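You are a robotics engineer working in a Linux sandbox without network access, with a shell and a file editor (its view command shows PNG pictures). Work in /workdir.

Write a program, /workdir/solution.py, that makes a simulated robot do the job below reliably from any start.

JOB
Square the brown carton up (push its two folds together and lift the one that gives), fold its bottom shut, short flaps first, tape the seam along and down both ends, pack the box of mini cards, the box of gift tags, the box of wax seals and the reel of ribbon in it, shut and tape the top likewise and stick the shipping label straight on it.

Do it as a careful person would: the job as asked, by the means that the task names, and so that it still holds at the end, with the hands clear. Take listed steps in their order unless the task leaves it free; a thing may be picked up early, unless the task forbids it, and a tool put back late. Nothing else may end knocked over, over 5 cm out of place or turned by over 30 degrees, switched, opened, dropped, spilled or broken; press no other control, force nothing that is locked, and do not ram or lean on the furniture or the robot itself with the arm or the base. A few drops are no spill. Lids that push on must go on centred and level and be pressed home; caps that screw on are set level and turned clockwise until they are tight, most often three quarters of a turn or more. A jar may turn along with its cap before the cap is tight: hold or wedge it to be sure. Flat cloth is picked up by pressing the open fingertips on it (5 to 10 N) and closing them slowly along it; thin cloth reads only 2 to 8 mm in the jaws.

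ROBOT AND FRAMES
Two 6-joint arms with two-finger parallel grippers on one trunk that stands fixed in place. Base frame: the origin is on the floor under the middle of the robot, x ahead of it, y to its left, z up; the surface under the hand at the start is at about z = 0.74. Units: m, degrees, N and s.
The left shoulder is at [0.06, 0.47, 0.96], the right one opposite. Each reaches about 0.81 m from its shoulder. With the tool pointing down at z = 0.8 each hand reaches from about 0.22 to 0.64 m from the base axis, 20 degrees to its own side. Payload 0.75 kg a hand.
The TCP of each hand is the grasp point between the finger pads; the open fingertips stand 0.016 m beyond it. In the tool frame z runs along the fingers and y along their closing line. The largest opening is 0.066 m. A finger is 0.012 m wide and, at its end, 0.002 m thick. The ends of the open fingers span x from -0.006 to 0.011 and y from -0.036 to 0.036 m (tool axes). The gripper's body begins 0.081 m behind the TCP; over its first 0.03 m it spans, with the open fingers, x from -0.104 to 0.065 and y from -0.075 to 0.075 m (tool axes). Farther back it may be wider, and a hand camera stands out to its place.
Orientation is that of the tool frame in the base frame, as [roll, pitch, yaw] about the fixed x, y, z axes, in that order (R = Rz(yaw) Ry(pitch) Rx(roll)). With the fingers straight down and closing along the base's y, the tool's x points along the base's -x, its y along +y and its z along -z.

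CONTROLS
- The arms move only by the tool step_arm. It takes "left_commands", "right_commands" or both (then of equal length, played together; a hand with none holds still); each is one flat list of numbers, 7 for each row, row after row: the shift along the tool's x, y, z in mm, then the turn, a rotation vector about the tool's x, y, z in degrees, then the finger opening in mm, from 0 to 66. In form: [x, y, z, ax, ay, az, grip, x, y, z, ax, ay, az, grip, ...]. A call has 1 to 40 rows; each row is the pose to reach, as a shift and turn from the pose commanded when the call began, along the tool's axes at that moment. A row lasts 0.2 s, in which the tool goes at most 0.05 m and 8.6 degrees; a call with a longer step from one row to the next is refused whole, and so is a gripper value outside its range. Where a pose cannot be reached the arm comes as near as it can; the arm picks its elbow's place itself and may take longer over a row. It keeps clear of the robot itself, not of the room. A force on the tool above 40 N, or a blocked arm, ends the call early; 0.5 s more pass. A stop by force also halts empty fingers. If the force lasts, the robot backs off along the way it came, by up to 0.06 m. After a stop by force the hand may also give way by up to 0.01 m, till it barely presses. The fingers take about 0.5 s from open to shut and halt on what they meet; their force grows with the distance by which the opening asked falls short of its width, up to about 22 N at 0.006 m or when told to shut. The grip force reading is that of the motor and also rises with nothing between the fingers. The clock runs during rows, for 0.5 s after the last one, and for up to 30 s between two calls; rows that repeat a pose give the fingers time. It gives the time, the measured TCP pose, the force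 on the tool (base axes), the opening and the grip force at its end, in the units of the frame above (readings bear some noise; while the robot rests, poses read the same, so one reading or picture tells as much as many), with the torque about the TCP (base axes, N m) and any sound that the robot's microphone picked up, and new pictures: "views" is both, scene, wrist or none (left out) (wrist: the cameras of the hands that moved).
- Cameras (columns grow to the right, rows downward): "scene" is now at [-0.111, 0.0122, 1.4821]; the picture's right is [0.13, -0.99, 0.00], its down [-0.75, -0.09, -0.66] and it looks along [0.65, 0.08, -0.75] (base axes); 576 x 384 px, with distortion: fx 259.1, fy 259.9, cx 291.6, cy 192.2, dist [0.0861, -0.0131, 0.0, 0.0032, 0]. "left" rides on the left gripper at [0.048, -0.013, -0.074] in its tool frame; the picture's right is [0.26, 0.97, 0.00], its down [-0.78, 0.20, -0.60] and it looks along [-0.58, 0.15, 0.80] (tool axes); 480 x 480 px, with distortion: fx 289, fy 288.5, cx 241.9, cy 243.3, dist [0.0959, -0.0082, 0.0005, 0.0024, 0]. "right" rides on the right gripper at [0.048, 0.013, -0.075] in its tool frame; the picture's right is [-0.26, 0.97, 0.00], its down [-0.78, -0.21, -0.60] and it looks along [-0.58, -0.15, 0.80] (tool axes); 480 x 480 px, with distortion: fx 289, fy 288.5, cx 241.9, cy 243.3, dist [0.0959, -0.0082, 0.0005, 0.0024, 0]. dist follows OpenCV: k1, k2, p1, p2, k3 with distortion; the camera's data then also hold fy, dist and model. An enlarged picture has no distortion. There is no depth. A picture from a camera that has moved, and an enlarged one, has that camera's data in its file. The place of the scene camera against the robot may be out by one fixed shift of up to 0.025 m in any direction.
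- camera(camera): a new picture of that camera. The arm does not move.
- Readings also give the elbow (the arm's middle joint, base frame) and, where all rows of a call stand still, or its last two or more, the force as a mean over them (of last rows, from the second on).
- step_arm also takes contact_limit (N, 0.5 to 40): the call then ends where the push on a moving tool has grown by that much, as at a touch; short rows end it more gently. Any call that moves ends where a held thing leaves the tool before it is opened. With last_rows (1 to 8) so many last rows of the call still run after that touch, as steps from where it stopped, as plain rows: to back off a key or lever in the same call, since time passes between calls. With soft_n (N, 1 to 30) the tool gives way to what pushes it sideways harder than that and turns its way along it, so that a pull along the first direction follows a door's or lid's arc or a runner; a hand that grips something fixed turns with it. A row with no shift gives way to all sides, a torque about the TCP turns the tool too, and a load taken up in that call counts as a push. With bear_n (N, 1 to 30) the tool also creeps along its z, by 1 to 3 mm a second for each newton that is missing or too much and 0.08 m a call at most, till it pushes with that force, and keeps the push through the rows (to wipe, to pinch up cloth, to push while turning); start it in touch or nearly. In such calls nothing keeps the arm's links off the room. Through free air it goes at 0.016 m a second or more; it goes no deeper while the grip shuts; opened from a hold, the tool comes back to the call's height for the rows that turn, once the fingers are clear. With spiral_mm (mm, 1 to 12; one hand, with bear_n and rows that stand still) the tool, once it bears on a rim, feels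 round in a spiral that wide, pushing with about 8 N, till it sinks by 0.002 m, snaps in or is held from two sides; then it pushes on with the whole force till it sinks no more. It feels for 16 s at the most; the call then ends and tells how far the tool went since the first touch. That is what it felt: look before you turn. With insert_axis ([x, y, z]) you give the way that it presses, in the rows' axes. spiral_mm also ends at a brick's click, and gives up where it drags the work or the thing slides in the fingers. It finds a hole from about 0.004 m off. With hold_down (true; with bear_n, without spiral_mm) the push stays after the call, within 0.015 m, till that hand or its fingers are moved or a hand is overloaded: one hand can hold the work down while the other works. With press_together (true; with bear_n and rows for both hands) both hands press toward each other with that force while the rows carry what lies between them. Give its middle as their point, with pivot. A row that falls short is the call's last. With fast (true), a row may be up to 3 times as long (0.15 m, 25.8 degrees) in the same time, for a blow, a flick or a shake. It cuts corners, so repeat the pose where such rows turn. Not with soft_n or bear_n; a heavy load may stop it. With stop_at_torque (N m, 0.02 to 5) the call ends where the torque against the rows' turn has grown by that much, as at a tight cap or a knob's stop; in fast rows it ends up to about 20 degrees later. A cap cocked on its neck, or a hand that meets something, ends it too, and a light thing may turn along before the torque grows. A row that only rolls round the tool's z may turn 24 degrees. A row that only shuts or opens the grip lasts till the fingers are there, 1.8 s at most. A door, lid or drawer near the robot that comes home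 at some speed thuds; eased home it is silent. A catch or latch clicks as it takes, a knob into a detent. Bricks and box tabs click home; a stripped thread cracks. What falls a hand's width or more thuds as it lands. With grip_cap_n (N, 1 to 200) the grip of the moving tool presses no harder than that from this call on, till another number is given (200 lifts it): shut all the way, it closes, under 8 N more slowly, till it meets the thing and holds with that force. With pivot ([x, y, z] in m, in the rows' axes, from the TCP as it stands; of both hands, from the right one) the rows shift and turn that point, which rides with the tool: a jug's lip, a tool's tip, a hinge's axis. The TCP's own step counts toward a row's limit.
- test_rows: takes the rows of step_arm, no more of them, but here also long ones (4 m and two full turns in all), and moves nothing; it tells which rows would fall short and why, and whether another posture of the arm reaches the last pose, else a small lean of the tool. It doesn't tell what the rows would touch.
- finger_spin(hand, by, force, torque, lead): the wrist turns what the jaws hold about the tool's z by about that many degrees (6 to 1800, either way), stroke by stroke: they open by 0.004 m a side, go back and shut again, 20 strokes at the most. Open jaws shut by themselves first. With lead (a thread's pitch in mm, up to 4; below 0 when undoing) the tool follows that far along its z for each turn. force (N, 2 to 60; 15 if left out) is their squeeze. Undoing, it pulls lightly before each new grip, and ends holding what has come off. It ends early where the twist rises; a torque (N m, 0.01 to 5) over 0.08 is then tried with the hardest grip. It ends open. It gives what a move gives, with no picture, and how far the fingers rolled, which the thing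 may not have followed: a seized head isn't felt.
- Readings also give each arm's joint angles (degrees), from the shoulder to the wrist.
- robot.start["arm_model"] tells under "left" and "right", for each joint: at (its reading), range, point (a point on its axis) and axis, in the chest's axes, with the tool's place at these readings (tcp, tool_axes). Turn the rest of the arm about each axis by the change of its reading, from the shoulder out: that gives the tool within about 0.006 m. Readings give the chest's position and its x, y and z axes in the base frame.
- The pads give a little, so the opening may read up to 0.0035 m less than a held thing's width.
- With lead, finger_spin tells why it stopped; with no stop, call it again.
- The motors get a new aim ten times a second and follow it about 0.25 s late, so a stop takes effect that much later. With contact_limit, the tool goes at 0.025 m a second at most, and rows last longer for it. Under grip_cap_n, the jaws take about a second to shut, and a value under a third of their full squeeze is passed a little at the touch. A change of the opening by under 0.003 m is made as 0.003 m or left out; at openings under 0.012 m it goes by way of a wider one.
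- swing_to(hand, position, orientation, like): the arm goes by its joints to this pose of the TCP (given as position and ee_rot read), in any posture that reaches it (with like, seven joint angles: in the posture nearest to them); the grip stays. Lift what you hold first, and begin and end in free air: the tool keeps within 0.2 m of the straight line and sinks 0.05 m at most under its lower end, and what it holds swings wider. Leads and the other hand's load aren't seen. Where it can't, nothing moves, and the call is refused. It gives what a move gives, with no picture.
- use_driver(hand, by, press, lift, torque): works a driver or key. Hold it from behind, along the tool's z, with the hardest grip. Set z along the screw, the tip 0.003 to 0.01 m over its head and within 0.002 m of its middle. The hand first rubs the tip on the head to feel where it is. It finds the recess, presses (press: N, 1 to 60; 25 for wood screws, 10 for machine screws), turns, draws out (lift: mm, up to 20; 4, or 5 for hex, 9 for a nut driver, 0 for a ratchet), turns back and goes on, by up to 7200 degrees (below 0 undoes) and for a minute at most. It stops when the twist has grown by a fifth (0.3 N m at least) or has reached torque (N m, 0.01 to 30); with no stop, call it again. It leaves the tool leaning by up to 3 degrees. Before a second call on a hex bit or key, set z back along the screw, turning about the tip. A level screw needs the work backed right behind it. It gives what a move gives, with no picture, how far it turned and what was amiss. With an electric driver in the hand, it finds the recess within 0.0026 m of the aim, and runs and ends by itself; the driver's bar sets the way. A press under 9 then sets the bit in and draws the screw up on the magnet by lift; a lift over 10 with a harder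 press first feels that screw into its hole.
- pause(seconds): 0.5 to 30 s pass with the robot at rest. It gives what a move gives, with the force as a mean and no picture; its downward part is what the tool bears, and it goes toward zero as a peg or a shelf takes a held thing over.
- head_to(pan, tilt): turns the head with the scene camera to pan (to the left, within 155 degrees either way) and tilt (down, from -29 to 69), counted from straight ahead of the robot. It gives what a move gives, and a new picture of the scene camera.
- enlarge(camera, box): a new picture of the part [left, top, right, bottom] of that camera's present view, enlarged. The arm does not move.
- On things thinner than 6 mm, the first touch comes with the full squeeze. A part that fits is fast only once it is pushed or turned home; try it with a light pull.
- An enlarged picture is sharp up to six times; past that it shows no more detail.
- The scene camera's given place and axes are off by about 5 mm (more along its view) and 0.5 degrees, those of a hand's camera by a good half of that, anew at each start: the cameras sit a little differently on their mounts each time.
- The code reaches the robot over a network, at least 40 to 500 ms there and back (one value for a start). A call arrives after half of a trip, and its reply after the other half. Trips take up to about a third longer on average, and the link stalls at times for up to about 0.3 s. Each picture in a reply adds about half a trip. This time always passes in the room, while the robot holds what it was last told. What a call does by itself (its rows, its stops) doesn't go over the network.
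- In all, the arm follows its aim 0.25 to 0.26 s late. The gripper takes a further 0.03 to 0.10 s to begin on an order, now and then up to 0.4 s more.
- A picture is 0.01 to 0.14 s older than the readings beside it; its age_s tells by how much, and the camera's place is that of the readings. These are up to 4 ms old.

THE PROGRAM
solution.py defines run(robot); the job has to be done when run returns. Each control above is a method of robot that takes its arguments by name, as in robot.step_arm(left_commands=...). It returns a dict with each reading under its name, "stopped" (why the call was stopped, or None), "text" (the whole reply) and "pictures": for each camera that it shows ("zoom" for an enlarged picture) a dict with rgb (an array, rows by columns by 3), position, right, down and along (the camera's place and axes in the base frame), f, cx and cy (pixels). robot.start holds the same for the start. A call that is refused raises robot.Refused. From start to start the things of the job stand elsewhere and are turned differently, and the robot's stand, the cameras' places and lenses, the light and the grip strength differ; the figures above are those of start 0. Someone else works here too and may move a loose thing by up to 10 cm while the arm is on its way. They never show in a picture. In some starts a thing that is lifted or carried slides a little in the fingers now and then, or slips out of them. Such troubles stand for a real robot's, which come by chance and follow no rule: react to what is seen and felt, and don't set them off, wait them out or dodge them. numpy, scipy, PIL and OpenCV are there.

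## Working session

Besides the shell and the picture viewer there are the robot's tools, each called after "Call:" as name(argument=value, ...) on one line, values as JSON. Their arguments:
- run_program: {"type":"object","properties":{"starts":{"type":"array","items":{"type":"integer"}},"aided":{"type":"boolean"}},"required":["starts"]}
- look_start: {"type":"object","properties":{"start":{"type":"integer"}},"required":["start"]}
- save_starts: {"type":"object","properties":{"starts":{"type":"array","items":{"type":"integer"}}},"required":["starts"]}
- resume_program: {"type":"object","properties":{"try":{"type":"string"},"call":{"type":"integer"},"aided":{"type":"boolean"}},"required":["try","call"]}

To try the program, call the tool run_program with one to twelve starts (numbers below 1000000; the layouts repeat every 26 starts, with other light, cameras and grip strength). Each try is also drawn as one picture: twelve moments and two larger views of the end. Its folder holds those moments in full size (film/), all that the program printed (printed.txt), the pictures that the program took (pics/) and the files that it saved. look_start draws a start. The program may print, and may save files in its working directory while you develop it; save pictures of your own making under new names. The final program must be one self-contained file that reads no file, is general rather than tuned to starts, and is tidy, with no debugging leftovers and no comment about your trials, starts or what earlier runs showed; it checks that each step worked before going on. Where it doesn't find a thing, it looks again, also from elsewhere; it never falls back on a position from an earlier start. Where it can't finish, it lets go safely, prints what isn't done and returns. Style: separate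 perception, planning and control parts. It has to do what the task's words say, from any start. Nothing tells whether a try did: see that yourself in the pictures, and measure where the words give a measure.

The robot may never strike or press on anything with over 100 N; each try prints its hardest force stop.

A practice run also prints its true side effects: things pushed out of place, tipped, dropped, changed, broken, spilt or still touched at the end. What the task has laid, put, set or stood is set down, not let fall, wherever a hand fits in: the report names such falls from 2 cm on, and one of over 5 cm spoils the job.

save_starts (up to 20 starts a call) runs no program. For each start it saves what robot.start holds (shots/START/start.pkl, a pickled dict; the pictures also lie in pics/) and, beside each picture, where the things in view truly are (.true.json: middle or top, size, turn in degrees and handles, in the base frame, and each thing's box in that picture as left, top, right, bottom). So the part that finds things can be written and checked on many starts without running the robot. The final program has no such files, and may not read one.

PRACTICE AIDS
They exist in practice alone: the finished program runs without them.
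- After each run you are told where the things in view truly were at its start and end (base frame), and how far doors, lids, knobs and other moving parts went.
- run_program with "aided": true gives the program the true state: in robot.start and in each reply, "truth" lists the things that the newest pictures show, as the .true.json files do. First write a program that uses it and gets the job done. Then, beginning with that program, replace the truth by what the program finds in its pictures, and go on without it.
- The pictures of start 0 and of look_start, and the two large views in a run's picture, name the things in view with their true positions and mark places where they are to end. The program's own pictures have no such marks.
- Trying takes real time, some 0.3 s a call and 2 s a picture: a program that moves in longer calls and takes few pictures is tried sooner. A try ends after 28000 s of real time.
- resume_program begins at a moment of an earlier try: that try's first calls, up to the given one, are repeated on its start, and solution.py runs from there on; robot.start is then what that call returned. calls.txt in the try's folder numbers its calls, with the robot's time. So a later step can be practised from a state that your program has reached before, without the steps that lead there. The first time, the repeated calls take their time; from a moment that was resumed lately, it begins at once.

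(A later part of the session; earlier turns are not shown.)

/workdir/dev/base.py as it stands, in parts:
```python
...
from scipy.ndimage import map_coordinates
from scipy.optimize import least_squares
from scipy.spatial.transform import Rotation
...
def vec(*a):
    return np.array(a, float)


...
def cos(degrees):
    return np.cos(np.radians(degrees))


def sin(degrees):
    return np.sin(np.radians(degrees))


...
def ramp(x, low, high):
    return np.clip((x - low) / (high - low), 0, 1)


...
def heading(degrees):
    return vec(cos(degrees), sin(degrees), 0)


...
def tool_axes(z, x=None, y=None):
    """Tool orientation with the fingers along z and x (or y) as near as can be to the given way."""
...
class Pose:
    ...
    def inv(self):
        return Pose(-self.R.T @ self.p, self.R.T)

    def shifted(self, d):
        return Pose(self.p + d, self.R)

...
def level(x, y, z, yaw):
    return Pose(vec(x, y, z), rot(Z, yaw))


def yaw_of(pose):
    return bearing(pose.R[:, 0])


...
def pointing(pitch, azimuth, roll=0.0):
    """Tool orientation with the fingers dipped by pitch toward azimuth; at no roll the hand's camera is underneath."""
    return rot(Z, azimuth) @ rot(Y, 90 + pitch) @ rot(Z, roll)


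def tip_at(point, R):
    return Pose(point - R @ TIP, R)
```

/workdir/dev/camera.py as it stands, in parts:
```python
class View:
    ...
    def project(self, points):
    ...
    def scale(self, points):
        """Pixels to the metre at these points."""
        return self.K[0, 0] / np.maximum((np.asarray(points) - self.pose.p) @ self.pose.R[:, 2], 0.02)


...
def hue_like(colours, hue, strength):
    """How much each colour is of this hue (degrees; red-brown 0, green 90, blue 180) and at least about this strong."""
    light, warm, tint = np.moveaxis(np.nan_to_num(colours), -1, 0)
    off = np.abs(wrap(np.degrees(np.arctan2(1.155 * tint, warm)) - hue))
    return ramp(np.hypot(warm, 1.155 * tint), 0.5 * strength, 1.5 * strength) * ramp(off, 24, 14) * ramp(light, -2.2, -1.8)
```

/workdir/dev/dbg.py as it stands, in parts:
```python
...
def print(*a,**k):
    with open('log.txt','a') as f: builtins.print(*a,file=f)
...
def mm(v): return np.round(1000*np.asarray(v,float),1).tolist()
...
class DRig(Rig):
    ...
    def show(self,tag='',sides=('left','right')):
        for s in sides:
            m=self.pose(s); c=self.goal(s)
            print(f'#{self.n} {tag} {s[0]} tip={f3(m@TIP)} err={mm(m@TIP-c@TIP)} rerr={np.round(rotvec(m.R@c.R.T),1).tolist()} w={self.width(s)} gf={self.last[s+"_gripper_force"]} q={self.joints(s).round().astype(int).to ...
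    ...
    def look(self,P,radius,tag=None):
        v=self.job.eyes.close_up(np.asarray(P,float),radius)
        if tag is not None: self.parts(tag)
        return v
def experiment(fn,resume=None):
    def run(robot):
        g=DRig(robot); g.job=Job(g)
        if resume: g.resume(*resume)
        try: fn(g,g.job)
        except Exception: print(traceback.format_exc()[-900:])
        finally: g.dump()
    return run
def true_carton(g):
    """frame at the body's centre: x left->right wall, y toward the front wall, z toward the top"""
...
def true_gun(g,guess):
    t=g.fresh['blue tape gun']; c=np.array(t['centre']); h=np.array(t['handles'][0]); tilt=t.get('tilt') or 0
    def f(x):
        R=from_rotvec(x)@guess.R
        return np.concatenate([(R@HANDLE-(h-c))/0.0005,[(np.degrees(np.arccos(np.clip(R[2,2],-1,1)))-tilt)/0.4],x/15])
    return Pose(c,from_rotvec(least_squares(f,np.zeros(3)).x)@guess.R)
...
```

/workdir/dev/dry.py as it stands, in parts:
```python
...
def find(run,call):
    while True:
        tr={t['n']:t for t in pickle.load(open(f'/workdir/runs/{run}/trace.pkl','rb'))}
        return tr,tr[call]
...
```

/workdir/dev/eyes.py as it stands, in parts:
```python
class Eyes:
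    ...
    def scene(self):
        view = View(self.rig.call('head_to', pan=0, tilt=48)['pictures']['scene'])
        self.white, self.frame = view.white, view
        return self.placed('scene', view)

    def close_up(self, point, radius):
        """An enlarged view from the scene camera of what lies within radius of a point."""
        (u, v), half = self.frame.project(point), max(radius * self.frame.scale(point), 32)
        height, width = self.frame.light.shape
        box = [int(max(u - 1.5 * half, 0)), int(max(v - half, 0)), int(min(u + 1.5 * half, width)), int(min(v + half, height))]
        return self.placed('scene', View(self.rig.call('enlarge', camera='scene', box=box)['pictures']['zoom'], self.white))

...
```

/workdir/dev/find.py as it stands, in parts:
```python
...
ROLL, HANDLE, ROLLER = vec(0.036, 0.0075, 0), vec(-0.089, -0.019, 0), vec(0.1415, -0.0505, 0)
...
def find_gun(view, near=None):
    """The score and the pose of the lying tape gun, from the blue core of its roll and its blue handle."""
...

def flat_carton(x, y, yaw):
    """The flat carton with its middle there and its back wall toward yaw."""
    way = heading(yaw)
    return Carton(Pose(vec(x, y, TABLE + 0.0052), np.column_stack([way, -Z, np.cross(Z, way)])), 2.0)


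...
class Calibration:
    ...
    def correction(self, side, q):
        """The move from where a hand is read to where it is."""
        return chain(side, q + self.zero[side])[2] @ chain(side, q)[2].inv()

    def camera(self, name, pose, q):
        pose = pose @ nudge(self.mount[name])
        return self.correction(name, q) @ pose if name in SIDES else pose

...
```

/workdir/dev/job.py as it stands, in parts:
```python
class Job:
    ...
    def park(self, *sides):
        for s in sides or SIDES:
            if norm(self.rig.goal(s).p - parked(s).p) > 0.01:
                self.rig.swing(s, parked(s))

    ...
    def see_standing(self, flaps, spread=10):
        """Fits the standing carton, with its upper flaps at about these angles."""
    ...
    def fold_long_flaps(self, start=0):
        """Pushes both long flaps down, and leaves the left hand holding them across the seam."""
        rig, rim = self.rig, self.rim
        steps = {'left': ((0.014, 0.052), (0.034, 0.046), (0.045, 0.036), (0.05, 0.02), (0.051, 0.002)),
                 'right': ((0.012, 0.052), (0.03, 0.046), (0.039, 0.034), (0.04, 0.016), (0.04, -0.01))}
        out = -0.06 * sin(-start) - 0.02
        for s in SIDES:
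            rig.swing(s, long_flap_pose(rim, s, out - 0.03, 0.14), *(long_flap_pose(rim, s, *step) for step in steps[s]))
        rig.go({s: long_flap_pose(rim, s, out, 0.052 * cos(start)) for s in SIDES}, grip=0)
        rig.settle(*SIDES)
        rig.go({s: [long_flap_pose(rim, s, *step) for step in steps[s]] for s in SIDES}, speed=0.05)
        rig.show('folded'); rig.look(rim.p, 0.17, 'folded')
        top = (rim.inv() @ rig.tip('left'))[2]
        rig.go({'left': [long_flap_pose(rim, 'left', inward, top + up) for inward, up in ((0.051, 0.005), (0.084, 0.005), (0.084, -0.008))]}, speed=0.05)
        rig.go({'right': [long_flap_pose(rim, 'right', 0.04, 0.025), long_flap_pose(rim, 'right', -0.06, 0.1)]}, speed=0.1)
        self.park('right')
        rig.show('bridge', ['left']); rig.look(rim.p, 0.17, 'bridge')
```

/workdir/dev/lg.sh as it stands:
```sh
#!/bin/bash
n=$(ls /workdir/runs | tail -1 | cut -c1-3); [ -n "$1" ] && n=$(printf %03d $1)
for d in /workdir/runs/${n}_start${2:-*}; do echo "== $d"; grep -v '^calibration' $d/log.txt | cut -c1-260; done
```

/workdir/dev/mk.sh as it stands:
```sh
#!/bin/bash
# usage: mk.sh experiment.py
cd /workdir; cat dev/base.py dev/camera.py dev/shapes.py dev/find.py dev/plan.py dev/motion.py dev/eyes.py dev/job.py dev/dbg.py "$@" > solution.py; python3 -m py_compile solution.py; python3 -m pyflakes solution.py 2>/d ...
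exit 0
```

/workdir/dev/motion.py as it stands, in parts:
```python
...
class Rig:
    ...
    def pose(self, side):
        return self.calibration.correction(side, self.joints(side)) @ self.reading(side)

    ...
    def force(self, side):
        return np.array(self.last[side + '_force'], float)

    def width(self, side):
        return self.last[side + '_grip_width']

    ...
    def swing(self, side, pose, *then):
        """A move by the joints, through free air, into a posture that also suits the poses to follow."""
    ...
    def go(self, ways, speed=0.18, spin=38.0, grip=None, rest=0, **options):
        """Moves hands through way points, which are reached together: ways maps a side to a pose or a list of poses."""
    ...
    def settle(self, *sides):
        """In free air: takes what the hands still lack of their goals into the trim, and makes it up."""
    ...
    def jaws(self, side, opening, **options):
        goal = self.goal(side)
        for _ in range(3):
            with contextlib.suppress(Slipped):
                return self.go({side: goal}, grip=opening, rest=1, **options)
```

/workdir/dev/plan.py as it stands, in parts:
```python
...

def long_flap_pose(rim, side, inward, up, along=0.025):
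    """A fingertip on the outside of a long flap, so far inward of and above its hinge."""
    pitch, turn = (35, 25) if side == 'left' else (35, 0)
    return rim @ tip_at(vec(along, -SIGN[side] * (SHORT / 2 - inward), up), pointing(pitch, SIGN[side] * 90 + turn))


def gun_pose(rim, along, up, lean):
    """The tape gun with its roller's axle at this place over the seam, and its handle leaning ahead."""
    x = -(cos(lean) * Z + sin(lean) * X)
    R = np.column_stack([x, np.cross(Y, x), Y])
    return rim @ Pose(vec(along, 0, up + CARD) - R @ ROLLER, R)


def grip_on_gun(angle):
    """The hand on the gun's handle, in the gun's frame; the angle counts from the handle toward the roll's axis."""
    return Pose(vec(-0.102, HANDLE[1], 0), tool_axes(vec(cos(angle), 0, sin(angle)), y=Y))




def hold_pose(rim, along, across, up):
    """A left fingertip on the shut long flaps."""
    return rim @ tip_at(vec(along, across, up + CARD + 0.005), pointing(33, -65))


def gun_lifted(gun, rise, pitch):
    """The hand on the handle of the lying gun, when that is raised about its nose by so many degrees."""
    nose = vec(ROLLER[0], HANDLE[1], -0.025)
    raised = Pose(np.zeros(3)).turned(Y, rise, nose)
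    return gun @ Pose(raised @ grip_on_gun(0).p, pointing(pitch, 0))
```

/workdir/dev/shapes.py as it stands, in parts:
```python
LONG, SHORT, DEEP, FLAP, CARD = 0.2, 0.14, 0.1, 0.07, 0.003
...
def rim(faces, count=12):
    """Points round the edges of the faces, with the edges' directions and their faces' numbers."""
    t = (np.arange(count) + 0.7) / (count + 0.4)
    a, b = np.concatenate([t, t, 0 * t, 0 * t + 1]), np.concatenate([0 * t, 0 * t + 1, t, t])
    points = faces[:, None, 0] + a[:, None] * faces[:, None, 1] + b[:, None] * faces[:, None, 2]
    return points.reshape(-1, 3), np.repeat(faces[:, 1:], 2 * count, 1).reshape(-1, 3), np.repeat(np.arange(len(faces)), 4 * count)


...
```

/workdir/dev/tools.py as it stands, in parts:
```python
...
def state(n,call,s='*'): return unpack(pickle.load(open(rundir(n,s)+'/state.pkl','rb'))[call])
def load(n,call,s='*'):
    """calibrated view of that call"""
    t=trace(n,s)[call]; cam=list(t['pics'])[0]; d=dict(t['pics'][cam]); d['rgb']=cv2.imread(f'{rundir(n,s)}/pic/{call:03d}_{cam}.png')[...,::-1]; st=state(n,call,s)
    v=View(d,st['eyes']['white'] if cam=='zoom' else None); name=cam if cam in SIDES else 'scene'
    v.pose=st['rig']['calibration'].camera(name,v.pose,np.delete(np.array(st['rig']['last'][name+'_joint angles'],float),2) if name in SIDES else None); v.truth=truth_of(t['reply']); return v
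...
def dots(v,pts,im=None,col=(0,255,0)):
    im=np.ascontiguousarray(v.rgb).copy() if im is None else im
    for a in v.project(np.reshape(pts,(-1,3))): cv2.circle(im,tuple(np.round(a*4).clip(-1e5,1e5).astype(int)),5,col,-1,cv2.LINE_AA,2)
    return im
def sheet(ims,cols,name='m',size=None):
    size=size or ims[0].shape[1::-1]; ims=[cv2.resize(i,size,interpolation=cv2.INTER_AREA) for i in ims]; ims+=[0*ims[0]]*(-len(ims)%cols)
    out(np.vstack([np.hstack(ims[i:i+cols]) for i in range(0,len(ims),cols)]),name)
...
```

```bash
cd /workdir && python3 - <<'E'
p='dev/find.py'; s=open(p).read()
s=s.replace('''def flat_carton(x, y, yaw):''','''def grip_on_gun(angle, along=-0.102, up=0.0):
    """The hand on the gun's handle, in the gun's frame; the angle counts from the handle toward the roll's axis."""
    return Pose(vec(along, HANDLE[1], up), tool_axes(vec(cos(angle), 0, sin(angle)), y=Y))


def fit_held_gun(view, hand):
    """How the gun sits between the fingers, from the outlines of its handle and roll: the score and the grip's numbers."""
    turns = np.arange(0, 360, 10)
    roll = np.array([ROLL + 0.055 * heading(a) + z * Z for a in turns for z in (-0.024, 0.024)])
    handle = HANDLE + np.array(list(itertools.product((-1, 1), repeat=3))) * (0.064, 0.0105, 0.015)
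    blue, orange = hue_like(view.colours, 178, 0.3), hue_like(view.colours, 0, 0.75)
    hidden = ramp(view.light, -1.0, -1.4) * (1 - blue) * (1 - orange)
    parts = [(handle, np.cumsum(2 * blue - 1 + hidden, 1)), (roll, np.cumsum(2 * orange - 1 + blue + hidden, 1))]

    def score(grip):
        gun, total = hand @ grip_on_gun(*grip).inv(), 0.0
        for points, sums in parts:
            hull = cv2.convexHull(np.float32(view.project(gun @ points)))[:, 0].astype(float)
            step = np.roll(hull, -1, 0) - hull
            line = (hull[:, None] + np.linspace(0.01, 0.99, 50)[:, None] * step[:, None]) - (0.5, 0)
            total += map_coordinates(sums, (line[..., 1], line[..., 0]), order=1, mode='nearest').mean(1) @ step[:, 1]
        return total / view.scale(gun.p) ** 2 / 0.013

    start, unit_step = vec(max(range(0, 100, 4), key=lambda angle: score((angle,))), -0.102, 0), vec(3, 0.006, 0.006)
    fit = minimize(lambda x: -score(start + x * unit_step), np.zeros(3), method='Nelder-Mead',
                   options=dict(initial_simplex=np.vstack([np.zeros(3), np.eye(3)]), xatol=0.02, fatol=1e-4))
    return -fit.fun, start + fit.x * unit_step


def flat_carton(x, y, yaw):''')
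open(p,'w').write(s)
p='dev/base.py'; s=open(p).read()
s=s.replace('import least_squares','import least_squares, minimize'); open(p,'w').write(s)
p='dev/plan.py'; s=open(p).read()
a=s.index('def grip_on_gun'); b=s.index('def gun_lifted')
s=s[:a]+'''def hold_pose(rim, along, across, up):
    """The left fingertips on the shut long flaps."""
    return rim @ tip_at(vec(along, across, up + CARD + 0.005), pointing(33, -62))


'''+s[b:]
open(p,'w').write(s)
E
cat > /tmp/t.py <<'E'
exec(open('/workdir/dev/clear.py').read())
ims=[]
for n in (165,167,169,171):
    v=load(62,n); st=state(62,n); r=st['rig']['last']; cal=st['rig']['calibration']; s='right'
    P=cal.correction(s,np.delete(np.array(r[s+'_joint angles'],float),2))@Pose(r[s+'_position'],Rotation.from_euler('xyz',r[s+'_ee_rot'],degrees=True).as_matrix())
    t0=time.time(); sc,gr=fit_held_gun(v,P); G=P@grip_on_gun(*gr).inv(); t=v.truth['blue tape gun']
    print(n,round(sc,2),gr,'roller',G@ROLLER,'centre-true',mm(G.p-t['centre']),'handle-true',mm(G@HANDLE-t['handles'][0]),round(time.time()-t0,2))
    roll=np.array([ROLL + 0.055 * heading(a) + z * Z for a in range(0,360,10) for z in (-0.024, 0.024)]); handle = HANDLE + np.array(list(itertools.product((-1, 1), repeat=3))) * (0.064, 0.0105, 0.015)
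    ims.append(dots(v,G@np.vstack([roll,handle,ROLLER+0.025*Z,ROLLER-0.025*Z])))
    if n in(167,171): ims.append(np.uint8(255*np.dstack([hue_like(v.colours,0,0.75),0.3*ramp(v.light,-1,-1.4),hue_like(v.colours,178,0.3)])))
sheet(ims,3)
E
python3 /tmp/t.py
```

```text
165 0.03 [ 2.8857 -0.1127  0.0049] roller [ 0.7026 -0.4171  0.7974] centre-true [17.1, 15.1, 13.9] handle-true [-2.6, 8.6, -0.1] 0.08
167 0.6 [32.5008 -0.116  -0.0136] roller [ 0.5347 -0.1716  0.8435] centre-true [3.7, 5.9, 1.7] handle-true [6.5, 7.1, -2.0] 0.09
169 0.59 [56.4222 -0.1146 -0.0181] roller [ 0.527  -0.181   0.8395] centre-true [4.1, 7.6, 2.6] handle-true [6.5, 7.1, -1.5] 0.08
171 0.49 [56.8918 -0.1166 -0.0164] roller [ 0.4737 -0.2759  0.8141] centre-true [5.2, 6.8, 2.2] handle-true [5.6, 5.2, -2.8] 0.08
```

View /workdir/out/m.png

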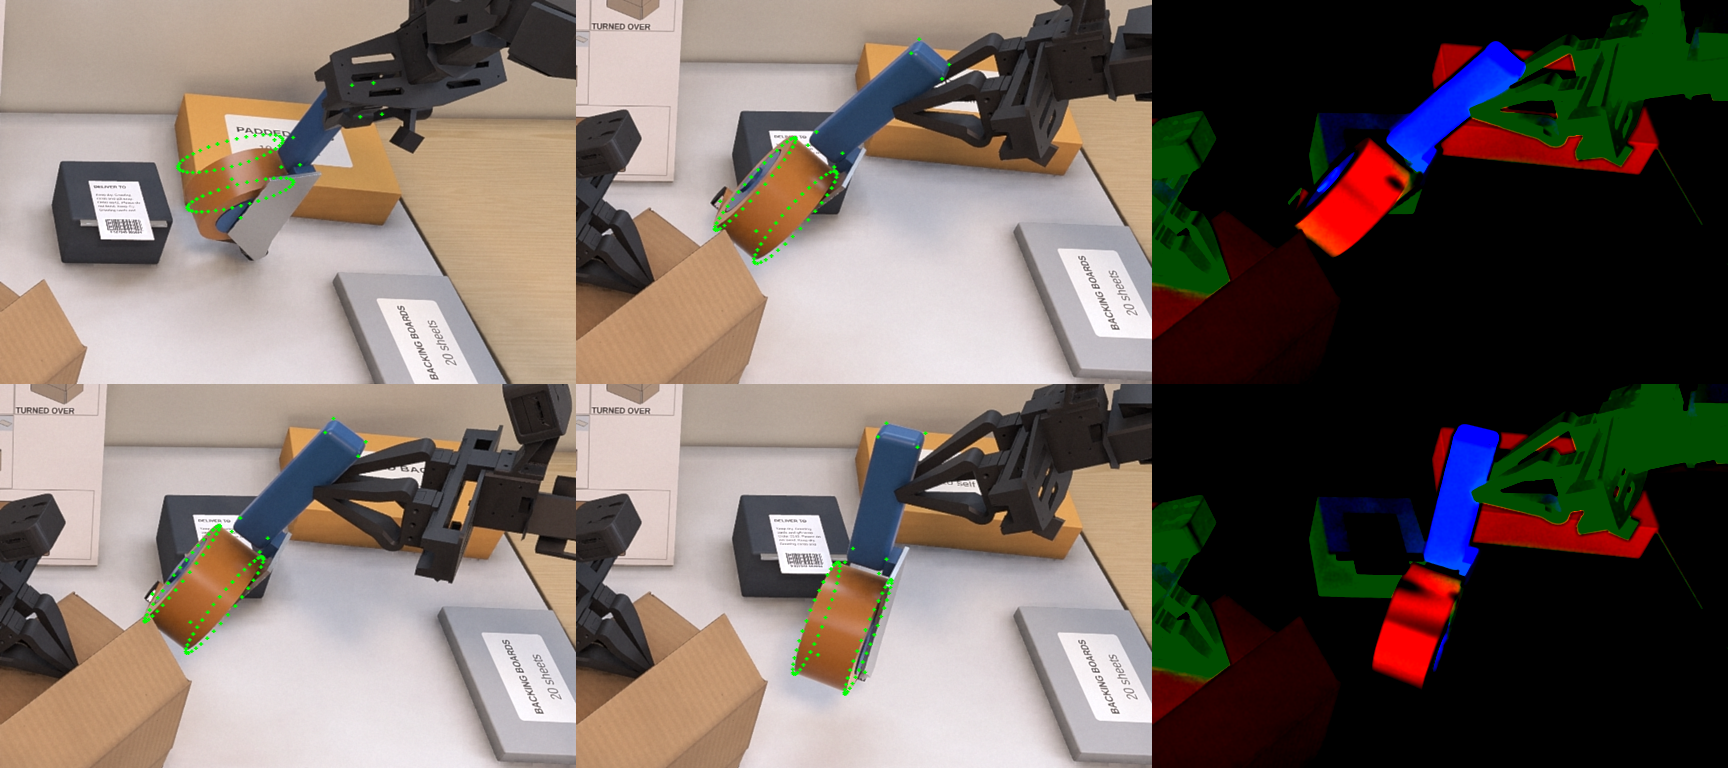

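```bash
cd /workdir && python3 - <<'E'
p='dev/job.py'; s=open(p).read()
a=s.index("        rig.show('folded')")
s=s[:a]+'''        rig.go({'left': [long_flap_pose(rim, 'left', 0.045, 0.03), long_flap_pose(rim, 'left', 0.03, 0.065)]}, speed=0.1)
        rig.go({'left': hold_pose(rim, 0.045, 0.018, 0.052)}, grip=66)
        rig.settle('left')
        rig.go({'left': [hold_pose(rim, 0.045, *step) for step in ((0.012, 0.036), (0.002, 0.018), (-0.002, -0.016))]}, speed=0.05)
        rig.show('hold'); rig.look(rim.p, 0.15, 'hold')
        rig.go({'right': [long_flap_pose(rim, 'right', 0.04, 0.025), long_flap_pose(rim, 'right', -0.06, 0.1)]}, speed=0.1)
        self.park('right')
        rig.show('bridge', ['left'])
        self.see_standing((90, 92, 90, 92), 3)

    def see_gun(self, near=None):
        score, gun = find_gun(self.eyes.scene(), near)
        score, gun = find_gun(self.eyes.close_up(gun.p, 0.2), gun.p)
        print('gun', score, gun)
        return gun

    def see_grip(self):
        hand = self.rig.pose('right')
        score, grip = fit_held_gun(self.eyes.close_up(hand.p - 0.09 * Z, 0.17), hand)
        print('grip', score, grip)
        self.grip = grip_on_gun(*grip)
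        return grip[0]

    def take_gun(self):
        """Picks the gun up, and tilts the hand until the gun has swung to the angle that suits taping."""
        rig = self.rig
        self.gun_home = gun = self.see_gun()
        way = [gun_lifted(gun, rise, 80 - 0.35 * rise) for rise in range(0, 71, 10)]
        rig.swing('right', way[0].shifted(0.15 * Z), *way)
        rig.go({'right': way[0].shifted(0.05 * Z)}, grip=44)
        rig.settle('right')
        print('again', find_gun(self.eyes.close_up(gun.p, 0.2), gun.p))
        rig.go({'right': way[0]}, speed=0.05)
        rig.jaws('right', 0)
        rig.go({'right': way[1:] + [way[-1].shifted(0.1 * Z)]}, speed=0.1)
        pitch = 24
        for _ in range(4):
            rig.go({'right': gun_shown(pitch)}, spin=25)
            angle = self.see_grip()
            if angle > 50:
                break
            pitch -= 55 - angle
        rig.go({'right': gun_shown(90 - angle)}, spin=25)
        self.see_grip()

    def roller_to(self, *places, **options):
        self.rig.go({'right': [gun_pose(self.rim, *place) @ self.grip for place in places]}, **options)
'''
s=s.replace("(0.04, -0.01))}","(0.038, -0.002))}").replace("((0.014, 0.052), (0.034, 0.046), (0.045, 0.036), (0.05, 0.02), (0.051, 0.002))","((0.014, 0.052), (0.034, 0.046), (0.044, 0.036), (0.048, 0.02), (0.048, 0.0))")
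open(p,'w').write(s)
p='dev/plan.py'; s=open(p).read()
s=s.replace("def gun_pose(rim, along, up, lean):","def gun_pose(rim, along, up, lean=3.0, across=0.0):").replace("vec(along, 0, up + CARD) - R @ ROLLER","vec(along, across, up + CARD) - R @ ROLLER")
s=s.replace("raised @ grip_on_gun(0).p","raised @ grip_on_gun(0, -0.098, 0.007).p")
s+='''

def gun_shown(pitch):
    """The hand that shows the hanging gun to the scene camera."""
    return Pose(vec(0.42, -0.32, 1.14), pointing(pitch, 55))
'''
s=s.replace("def long_flap_pose(rim, side, inward, up, along=0.025):","def long_flap_pose(rim, side, inward, up, along=0.0):")
open(p,'w').write(s)
p='dev/dbg.py'; s=open(p).read()
s+='''def tape_note(J,tag,s=0.0,radius=0.21):
    g=J.rig; T=g.pose('right'); G0=T@J.grip.inv(); g.look((J.rim.p+G0.p)/2,radius)
    o=f'#{g.n} {tag} kin roller {mm(J.rim.inv()@(G0@ROLLER)-CARD*Z)} w {g.width("right")} F {(J.rim.R.T@g.force("right")).round(0).tolist()}'
    try:
        C,w=true_carton(g); top=level(*C.p[:2],J.rim.p[2]+CARD,yaw_of(C)); o+=f' carton {mm(C.p[:2])} {yaw_of(C):.1f}'
        o+=' '+' '.join(f"{k.split()[2][0]}{k.split()[3][0]}={v['now']}" for k,v in sorted(g.fresh.items()) if 'flap' in k and k.split()[2] in('front','back'))
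        G=top.inv()@true_gun(g,G0); o+=f' TRUE roller {mm(G@ROLLER)} beta {np.degrees(np.arcsin(-G.R[0,0])):.1f} side {np.degrees(np.arcsin(G.R[2,2])):.1f}'
    except Exception as e: o+=' ?'+str(e)
    print(o,g.heard[-40:]); g.heard=''
'''
open(p,'w').write(s)
E
cat > exp/a8.py <<'E'
def main(g,J):
    J.see_standing((0,92,0,92),4)
    J.fold_long_flaps()
    J.take_gun()
    J.roller_to((0,0.04,3,-0.11),(-0.15,0.04,3,-0.06),(-0.145,0.02),(-0.14,-0.045))
    g.settle('right'); tape_note(J,'pre')
    J.roller_to((-0.1,-0.045),speed=0.04); tape_note(J,'in 15')
    J.roller_to((-0.083,-0.045),speed=0.04); tape_note(J,'in 32')
    J.roller_to((-0.083,-0.005),speed=0.04); tape_note(J,'up')
    J.roller_to((-0.098,0.015),(-0.098,0.028),speed=0.04,rest=1)
    J.roller_to((-0.088,0.025),(-0.088,0.0),(-0.07,0.0),speed=0.04); tape_note(J,'top')
run=experiment(main,('060_start16',140))
E
dev/mk.sh exp/a8.py
```

```text
(no output)
```

Call:
resume_program(try="060_start16", call=140, aided=true)

```text
start 16: the program ran to its end; ended at 287 s after 49 calls; force stops 0; side effects: order back bottom is still touched; order front bottom is still touched; order gun is still touched; picture: runs/063_start16/film.png
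truly, at the start (base frame, m): brown carton middle [0.44, 0.0, 0.741], turned -90.0 degrees; box of mini cards middle [0.299, 0.243, 0.757], turned -88.0 degrees; brown carton inside top [0.395, 0.0, 0.813], turned -90.0 degrees; box of gift tags middle [0.345, 0.384, 0.754], turned -103.0 degrees; box of wax seals middle [0.606, 0.231, 0.755], turned -131.0 degrees; reel of ribbon middle [0.492, 0.278, 0.754], turned -41.0 degrees; shipping label middle [0.648, -0.27, 0.815], turned -90.0 degrees; brown carton back bottom flap middle [0.355, -0.14, 0.75], turned to 0.0 degrees (shut 90.0, open 0.0); brown carton front bottom flap middle [0.355, 0.0, 0.741], turned to 0.0 degrees (shut 90.0, open 0.0); brown carton back wall middle [0.44, -0.14, 0.75], turned to 178.0 degrees (shut 90.0, open 0.0); brown carton left bottom flap middle [0.358, 0.03, 0.747], turned to 0.0 degrees (shut 90.0, open 0.0); brown carton left wall middle [0.44, 0.03, 0.747], turned to 2.0 degrees (shut 90.0, open 0.0); brown carton back top flap middle [0.525, -0.14, 0.75], turned to 0.0 degrees (shut 90.0, open 0.0); brown carton front top flap middle [0.525, 0.0, 0.741], turned to 0.0 degrees (shut 90.0, open 0.0); brown carton left top flap middle [0.522, 0.03, 0.747], turned to 0.0 degrees (shut 90.0, open 0.0); blue tape gun middle [0.474, -0.416, 0.769], turned 10.0 degrees
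truly, at the end (base frame, m): brown carton middle [0.297, -0.103, 0.86], turned -44.0 degrees; box of mini cards middle [0.299, 0.243, 0.757], turned -88.0 degrees; brown carton inside top [0.347, -0.051, 0.905], turned -44.0 degrees; box of gift tags middle [0.345, 0.384, 0.754], turned -103.0 degrees; box of wax seals middle [0.606, 0.231, 0.755], turned -131.0 degrees; reel of ribbon middle [0.492, 0.278, 0.754], turned -41.0 degrees; shipping label middle [0.648, -0.27, 0.815], turned -90.0 degrees; brown carton right bottom flap middle [0.397, -0.099, 0.906], turned to 91.9 degrees (shut 90.0, open 0.0); brown carton back bottom flap middle [0.376, -0.03, 0.91], turned to 90.4 degrees (shut 90.0, open 0.0); brown carton front bottom flap middle [0.322, -0.077, 0.91], turned to 90.3 degrees (shut 90.0, open 0.0); brown carton left bottom flap middle [0.301, -0.009, 0.907], turned to 90.3 degrees (shut 90.0, open 0.0); blue tape gun middle [0.281, 0.036, 1.069], turned 121.0 degrees; brown carton left wall middle [0.276, 0.017, 0.86], turned to 87.2 degrees (shut 90.0, open 0.0); brown carton front top flap middle [0.298, -0.102, 0.775], turned to 2.4 degrees (shut 90.0, open 0.0); brown carton left top flap middle [0.276, 0.017, 0.778], turned to -0.0 degrees (shut 90.0, open 0.0); label feeder middle [0.681, -0.27, 0.777], turned -90.0 degrees
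truly, parts that move: brown carton back bottom flap turns from 90 (shut) to 0 (open) degrees: 0 at the start, -0.5 to 90.4 on the way, 90.4 at the end; brown carton front bottom flap turns from 90 (shut) to 0 (open) degrees: 0 at the start, 0 to 90.3 on the way, 90.3 at the end; brown carton back wall turns from 90 (shut) to 0 (open) degrees: 178 at the start, 91.7 to 178 on the way, 92.8 at the end; brown carton left bottom flap turns from 90 (shut) to 0 (open) degrees: 0 at the start, 0 to 90.3 on the way, 90.3 at the end; brown carton left wall turns from 90 (shut) to 0 (open) degrees: 2 at the start, 2 to 88.3 on the way, 87.2 at the end; brown carton back top flap turns from 90 (shut) to 0 (open) degrees: 0 at the start, -0.4 to 0.6 on the way, 0.5 at the end; brown carton front top flap turns from 90 (shut) to 0 (open) degrees: 0 at the start, 0 to 4 on the way, 2.4 at the end; brown carton left top flap turns from 90 (shut) to 0 (open) degrees: 0 at the start, 0 to 0 on the way, -0 at the end
```

```bash
cd /workdir && dev/lg.sh; python3 dev/mm.py 4 0.75 - L12
```

```text
== /workdir/runs/063_start16
#141 standing [0.3603, -0.0423] [-46.5, 91.6, 0.2, 91.6, -0.2, 92.0] 0.84 TRUE 0.3507 -0.0478 -47.0 88.3 rb=92.0
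#154 hold l tip=[0.3874, -0.0765, 0.9167] err=[-2.4, -0.3, 14.2] rerr=[-1.3, -0.2, -0.3] w=0.0659 gf=0.0 q=[45, 44, 65, 64, 58, -95]
#154 hold r tip=[0.3388, -0.0626, 0.9165] err=[1.8, 1.7, 8.0] rerr=[0.5, -0.7, -0.2] w=0.0 gf=24.0 q=[62, 9, 125, -119, 20, 129]
#155 hold carton [0.295, -0.094, 0.86] -47.0 90 Bb=89.5 bw=92.8 fb=90.3 ft=3.2 lb=90.0 lw=87.2 rb=92.0
#157 bridge l tip=[0.3868, -0.0772, 0.9162] err=[-3.0, -0.9, 13.7] rerr=[-1.5, 0.2, -0.1] w=0.0659 gf=0.1 q=[45, 44, 65, 65, 58, -95]
#158 standing [0.3575, -0.0412] [-46.5, 92.0, 90.3, 92.0, 89.8, 92.0] 0.65 TRUE 0.3496 -0.0478 -47.0 87.2 bb=90.1 fb=90.3 lb=90.0 rb=92.0
gun 0.9274176 P([ 0.4841 -0.4097  0.769 ] z[0. 0. 1.] x[0.982 0.189 0.   ])
again (np.float32(0.92587084), P([ 0.484  -0.4098  0.769 ] z[0. 0. 1.] x[0.983 0.184 0.   ]))
grip 0.65119217225153 [34.0814 -0.1124 -0.0061]
grip 0.6566600987978224 [57.6383 -0.1119 -0.0103]
grip 0.5563332877256778 [57.2672 -0.1136 -0.0087]
#180 pre kin roller [-140.2, 2.3, -43.9] w 0.0217 F [-5.0, 5.0, -9.0] carton [349.6, -47.8] -47.0 bb=90.3 fb=90.3 ft=2.9 TRUE roller [-131.0, 7.6, -40.8] beta 2.2 side 0.0 
#182 in 15 kin roller [-118.1, -3.6, -42.3] w 0.0217 F [-16.0, 15.0, 0.0] carton [349.6, -47.8] -47.0 bb=90.3 fb=90.3 ft=2.9 TRUE roller [-111.5, 2.6, -41.0] beta 5.2 side -0.0 
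#184 in 32 kin roller [-109.4, -6.0, -41.8] w 0.022 F [-17.0, 14.0, 1.0] carton [349.2, -48.4] -46.6 bb=90.3 fb=90.3 ft=2.9 TRUE roller [-111.4, 2.0, -40.9] beta 8.4 side -0.0 
#186 up kin roller [-99.9, 1.6, 3.9] w 0.022 F [5.0, -13.0, -12.0] carton [348.2, -54.2] -44.2 bb=90.3 fb=90.3 ft=2.8 TRUE roller [-103.7, 18.9, 4.9] beta 7.0 side 1.0 
#189 top kin roller [-74.7, 3.1, 10.8] w 0.0217 F [-11.0, 15.0, 7.0] carton [349.2, -54.2] -44.2 bb=90.4 fb=90.3 ft=2.4 TRUE roller [-69.2, 18.1, 11.4] beta 3.1 side 1.0 
wall 124 s, sim 287.2 calls 189
/workdir/runs/063_start16 12 (1728, 864)
```

View /workdir/out/m.png

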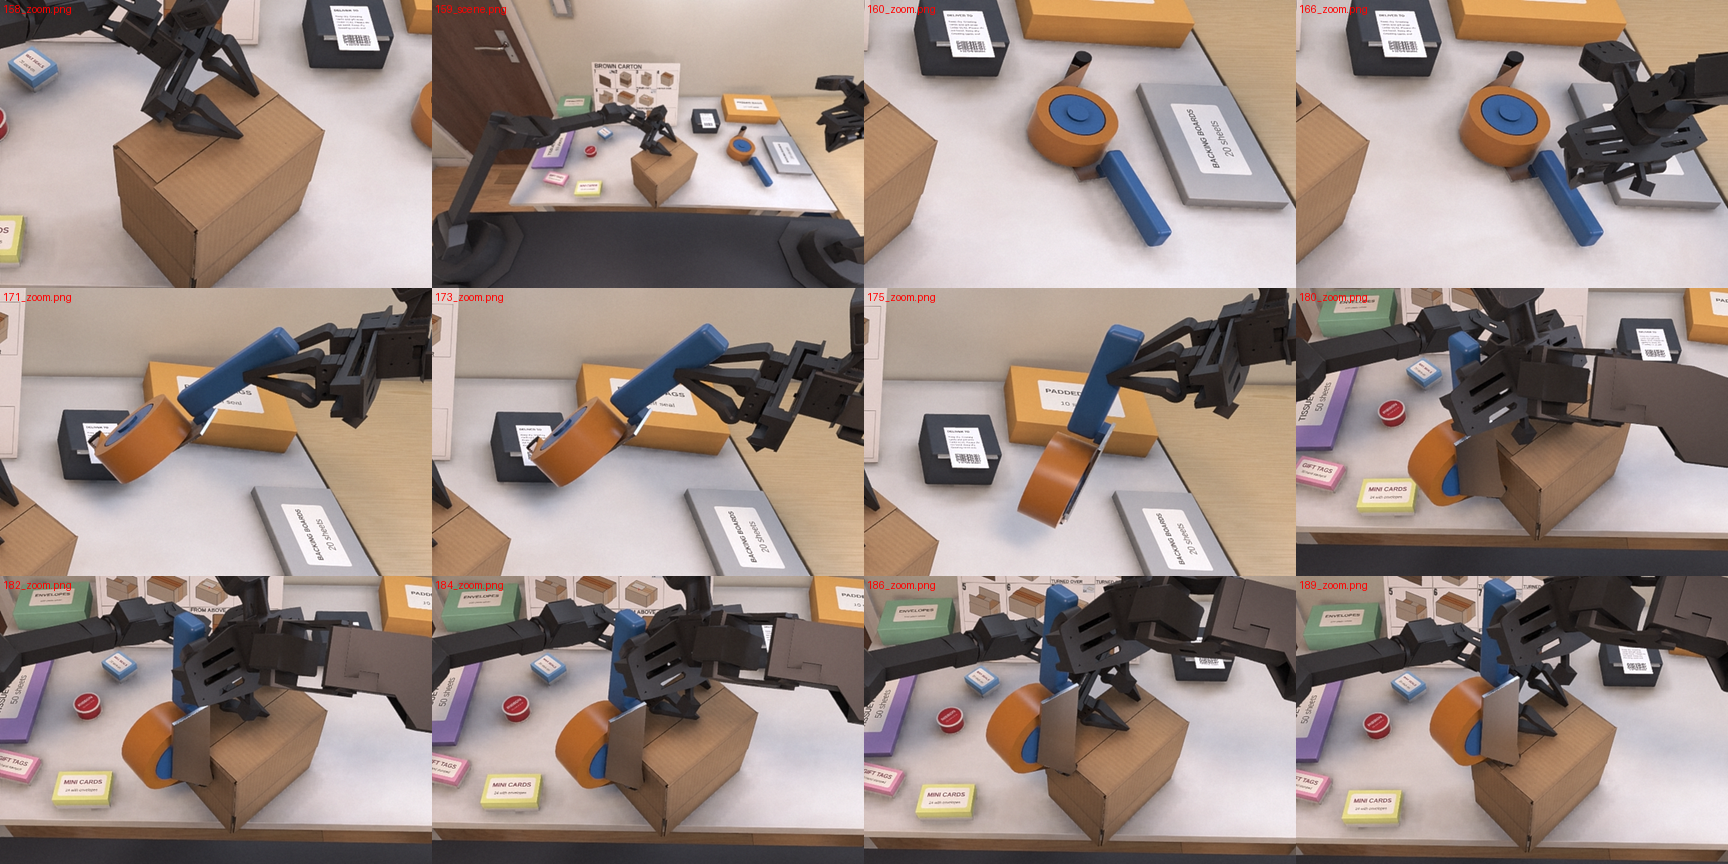

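```bash
cd /workdir && python3 - <<'E'
p='dev/plan.py'; s=open(p).read()
s=s.replace("def hold_pose(rim, along, across, up):","def hold_pose(rim, along, across, up, turn=-62):").replace("pointing(33, -62))","pointing(33, turn))")
open(p,'w').write(s)
E
cat > exp/a9.py <<'E'
def main(g,J):
    rim=J.rim
    g.go({'left':[hold_pose(rim,0.045,-0.002,0.02),hold_pose(rim,0.03,0.055,0.02,-72),hold_pose(rim,-0.01,0.055,0.02,-75)]},speed=0.1); g.settle('left')
    g.go({'left':hold_pose(rim,-0.01,0.055,-0.016,-75)},speed=0.05); g.show('hold2',['left']); tape_note(J,'hold2')
    J.roller_to((0.0,0.002,3,-0.005),speed=0.05); tape_note(J,'mid')
    J.roller_to((0.095,0.002,3,-0.005),speed=0.05); tape_note(J,'end')
    J.roller_to((0.112,0.012),(0.125,0.012),speed=0.03); tape_note(J,'past')
    J.roller_to((0.128,0.012,35),(0.13,0.012,65),spin=20); tape_note(J,'leaned')
    J.roller_to((0.126,-0.005,65),(0.105,-0.01,65),speed=0.03); tape_note(J,'wall')
    J.roller_to((0.095,-0.012,65),speed=0.03); tape_note(J,'wall+')
    J.roller_to((0.095,-0.045,65),speed=0.03); tape_note(J,'down')
    J.roller_to((0.11,-0.05,45),speed=0.03,spin=15); tape_note(J,'tilt45')
    J.roller_to((0.125,-0.06,25),speed=0.03,spin=15); tape_note(J,'tilt25')
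    J.roller_to((0.17,-0.06,20),(0.19,0.05,3),speed=0.06); tape_note(J,'away')
    g.go({'right':gun_shown(33)}); J.see_grip()
    g.go({'left':hold_pose(rim,-0.01,0.08,0.06,-75)}); J.park('left'); g.look(rim.p,0.15,'done')
run=experiment(main,('063_start16',189))
E
dev/mk.sh exp/a9.py
```

```text
(no output)
```

Call:
resume_program(try="063_start16", call=189, aided=true)

```text
start 16: the program ran to its end; ended at 328 s after 31 calls; force stops 0; side effects: order gun is still touched; picture: runs/064_start16/film.png
truly, at the start (base frame, m): brown carton middle [0.44, 0.0, 0.741], turned -90.0 degrees; box of mini cards middle [0.299, 0.243, 0.757], turned -88.0 degrees; brown carton inside top [0.395, 0.0, 0.813], turned -90.0 degrees; box of gift tags middle [0.345, 0.384, 0.754], turned -103.0 degrees; box of wax seals middle [0.606, 0.231, 0.755], turned -131.0 degrees; reel of ribbon middle [0.492, 0.278, 0.754], turned -41.0 degrees; shipping label middle [0.648, -0.27, 0.815], turned -90.0 degrees; brown carton back bottom flap middle [0.355, -0.14, 0.75], turned to 0.0 degrees (shut 90.0, open 0.0); brown carton front bottom flap middle [0.355, 0.0, 0.741], turned to 0.0 degrees (shut 90.0, open 0.0); brown carton back wall middle [0.44, -0.14, 0.75], turned to 178.0 degrees (shut 90.0, open 0.0); brown carton left bottom flap middle [0.358, 0.03, 0.747], turned to 0.0 degrees (shut 90.0, open 0.0); brown carton left wall middle [0.44, 0.03, 0.747], turned to 2.0 degrees (shut 90.0, open 0.0); brown carton back top flap middle [0.525, -0.14, 0.75], turned to 0.0 degrees (shut 90.0, open 0.0); brown carton front top flap middle [0.525, 0.0, 0.741], turned to 0.0 degrees (shut 90.0, open 0.0); brown carton left top flap middle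 [0.522, 0.03, 0.747], turned to 0.0 degrees (shut 90.0, open 0.0); blue tape gun middle [0.474, -0.416, 0.769], turned 10.0 degrees
truly, at the end (base frame, m): brown carton middle [0.292, -0.102, 0.86], turned -46.0 degrees; box of mini cards middle [0.299, 0.243, 0.757], turned -88.0 degrees; box of gift tags middle [0.345, 0.384, 0.754], turned -103.0 degrees; box of wax seals middle [0.606, 0.231, 0.755], turned -131.0 degrees; reel of ribbon middle [0.492, 0.278, 0.754], turned -41.0 degrees; shipping label middle [0.648, -0.27, 0.815], turned -90.0 degrees; blue tape gun middle [0.41, -0.31, 1.029], turned 58.0 degrees; brown carton right bottom flap middle [0.393, -0.101, 0.906], turned to 91.9 degrees (shut 90.0, open 0.0); brown carton front bottom flap middle [0.313, -0.082, 0.932], turned to 53.2 degrees (shut 90.0, open 0.0); brown carton back bottom flap middle [0.379, -0.027, 0.932], turned to 53.3 degrees (shut 90.0, open 0.0); brown carton left bottom flap middle [0.298, -0.008, 0.907], turned to 90.3 degrees (shut 90.0, open 0.0); brown carton back wall middle [0.399, -0.007, 0.86], turned to 92.8 degrees (shut 90.0, open 0.0)
truly, parts that move: brown carton back bottom flap turns from 90 (shut) to 0 (open) degrees: 0 at the start, -0.5 to 90.4 on the way, 53.3 at the end; brown carton front bottom flap turns from 90 (shut) to 0 (open) degrees: 0 at the start, 0 to 90.3 on the way, 53.2 at the end; brown carton back wall turns from 90 (shut) to 0 (open) degrees: 178 at the start, 91.7 to 178 on the way, 92.8 at the end; brown carton left bottom flap turns from 90 (shut) to 0 (open) degrees: 0 at the start, 0 to 90.3 on the way, 90.3 at the end; brown carton left wall turns from 90 (shut) to 0 (open) degrees: 2 at the start, 2 to 88.3 on the way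, 87.2 at the end; brown carton back top flap turns from 90 (shut) to 0 (open) degrees: 0 at the start, -1 to 0.9 on the way, 0.6 at the end; brown carton front top flap turns from 90 (shut) to 0 (open) degrees: 0 at the start, 0 to 4 on the way, 3.1 at the end; brown carton left top flap turns from 90 (shut) to 0 (open) degrees: 0 at the start, 0 to 0 on the way, -0 at the end
```

```bash
cd /workdir && dev/lg.sh; python3 dev/mm.py 4 0.75 - L12
```

```text
== /workdir/runs/064_start16
#194 hold2 l tip=[0.3898, 0.0019, 0.9163] err=[-0.8, -2.0, 13.8] rerr=[-0.8, 1.2, 1.0] w=0.0659 gf=0.1 q=[37, 42, 69, 62, 74, -105]
#195 hold2 kin roller [-72.9, 2.7, 11.3] w 0.0217 F [-8.0, 11.0, 2.0] carton [348.2, -55.2] -44.2 bb=89.9 bt=-0.4 fb=84.1 TRUE roller [-68.0, 23.0, 11.6] beta 3.0 side 2.0 
#197 mid kin roller [-4.5, -1.9, 11.5] w 0.0217 F [-7.0, 17.0, 6.0] carton [347.2, -55.2] -44.2 bb=90.4 bt=-0.8 fb=84.9 TRUE roller [4.7, 19.4, 12.2] beta 2.1 side 3.0 
#199 end kin roller [87.9, -1.9, 12.6] w 0.0217 F [-3.0, 12.0, -1.0] carton [347.2, -55.2] -44.2 bb=90.4 bt=-1.0 fb=85.1 TRUE roller [96.0, 19.8, 11.8] beta 2.9 side 4.0 
#201 past kin roller [122.3, 3.6, 21.3] w 0.0217 F [-2.0, -10.0, -9.0] carton [347.2, -55.2] -44.2 bb=90.4 bt=-1.0 fb=53.2 TRUE roller [129.1, 22.2, 19.8] beta 2.7 side 4.0 
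#203 leaned kin roller [133.6, -1.2, 16.9] w 0.0217 F [-13.0, -13.0, -6.0] carton [347.2, -55.2] -44.2 bb=90.4 bt=-1.0 fb=53.2 TRUE roller [137.4, 21.1, 6.8] beta 61.8 side 3.0 
#205 wall kin roller [112.7, -3.9, -5.9] w 0.0219 F [16.0, 13.0, -7.0] carton [347.2, -55.2] -44.2 bb=90.4 bt=-1.0 fb=53.2 TRUE roller [119.9, 17.7, -22.5] beta 60.5 side 2.0 
#207 wall+ kin roller [105.1, -3.8, -9.5] w 0.0224 F [17.0, 12.0, -7.0] carton [345.6, -54.7] -45.8 bb=90.4 bt=0.6 fb=53.2 TRUE roller [118.9, 20.0, -32.8] beta 58.4 side 3.0 
#209 down kin roller [104.5, -2.7, -37.9] w 0.0226 F [5.0, 1.0, 1.0] carton [345.6, -54.7] -45.8 bb=90.4 bt=0.6 fb=53.2 TRUE roller [118.7, 19.9, -63.7] beta 57.9 side 3.0 
#211 tilt45 kin roller [111.0, -1.8, -42.4] w 0.0226 F [12.0, 13.0, -5.0] carton [345.6, -54.7] -45.8 bb=90.4 bt=0.6 fb=53.2 TRUE roller [134.5, 19.8, -62.2] beta 38.7 side 3.0 
#213 tilt25 kin roller [125.1, -1.0, -53.7] w 0.0226 F [8.0, 14.0, -4.0] carton [345.6, -54.7] -45.8 bb=90.4 bt=0.6 fb=53.2 TRUE roller [153.1, 19.2, -64.5] beta 19.4 side 3.0 
#215 away kin roller [189.6, 3.1, 55.4] w 0.0218 F [-2.0, -6.0, -13.0] carton [345.6, -54.7] -45.8 bb=90.4 bt=0.6 fb=53.2 TRUE roller [208.7, 17.4, 52.6] beta 0.4 side 2.0 
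grip 0.5524462430672799 [54.808  -0.1173 -0.0069]
#220 done carton [0.292, -0.102, 0.86] -46.0 90 Bb=53.3 bw=92.8 fb=53.2 lb=90.3 rb=91.9
wall 93 s, sim 328.2 calls 220
/workdir/runs/064_start16 12 (1728, 864)
```

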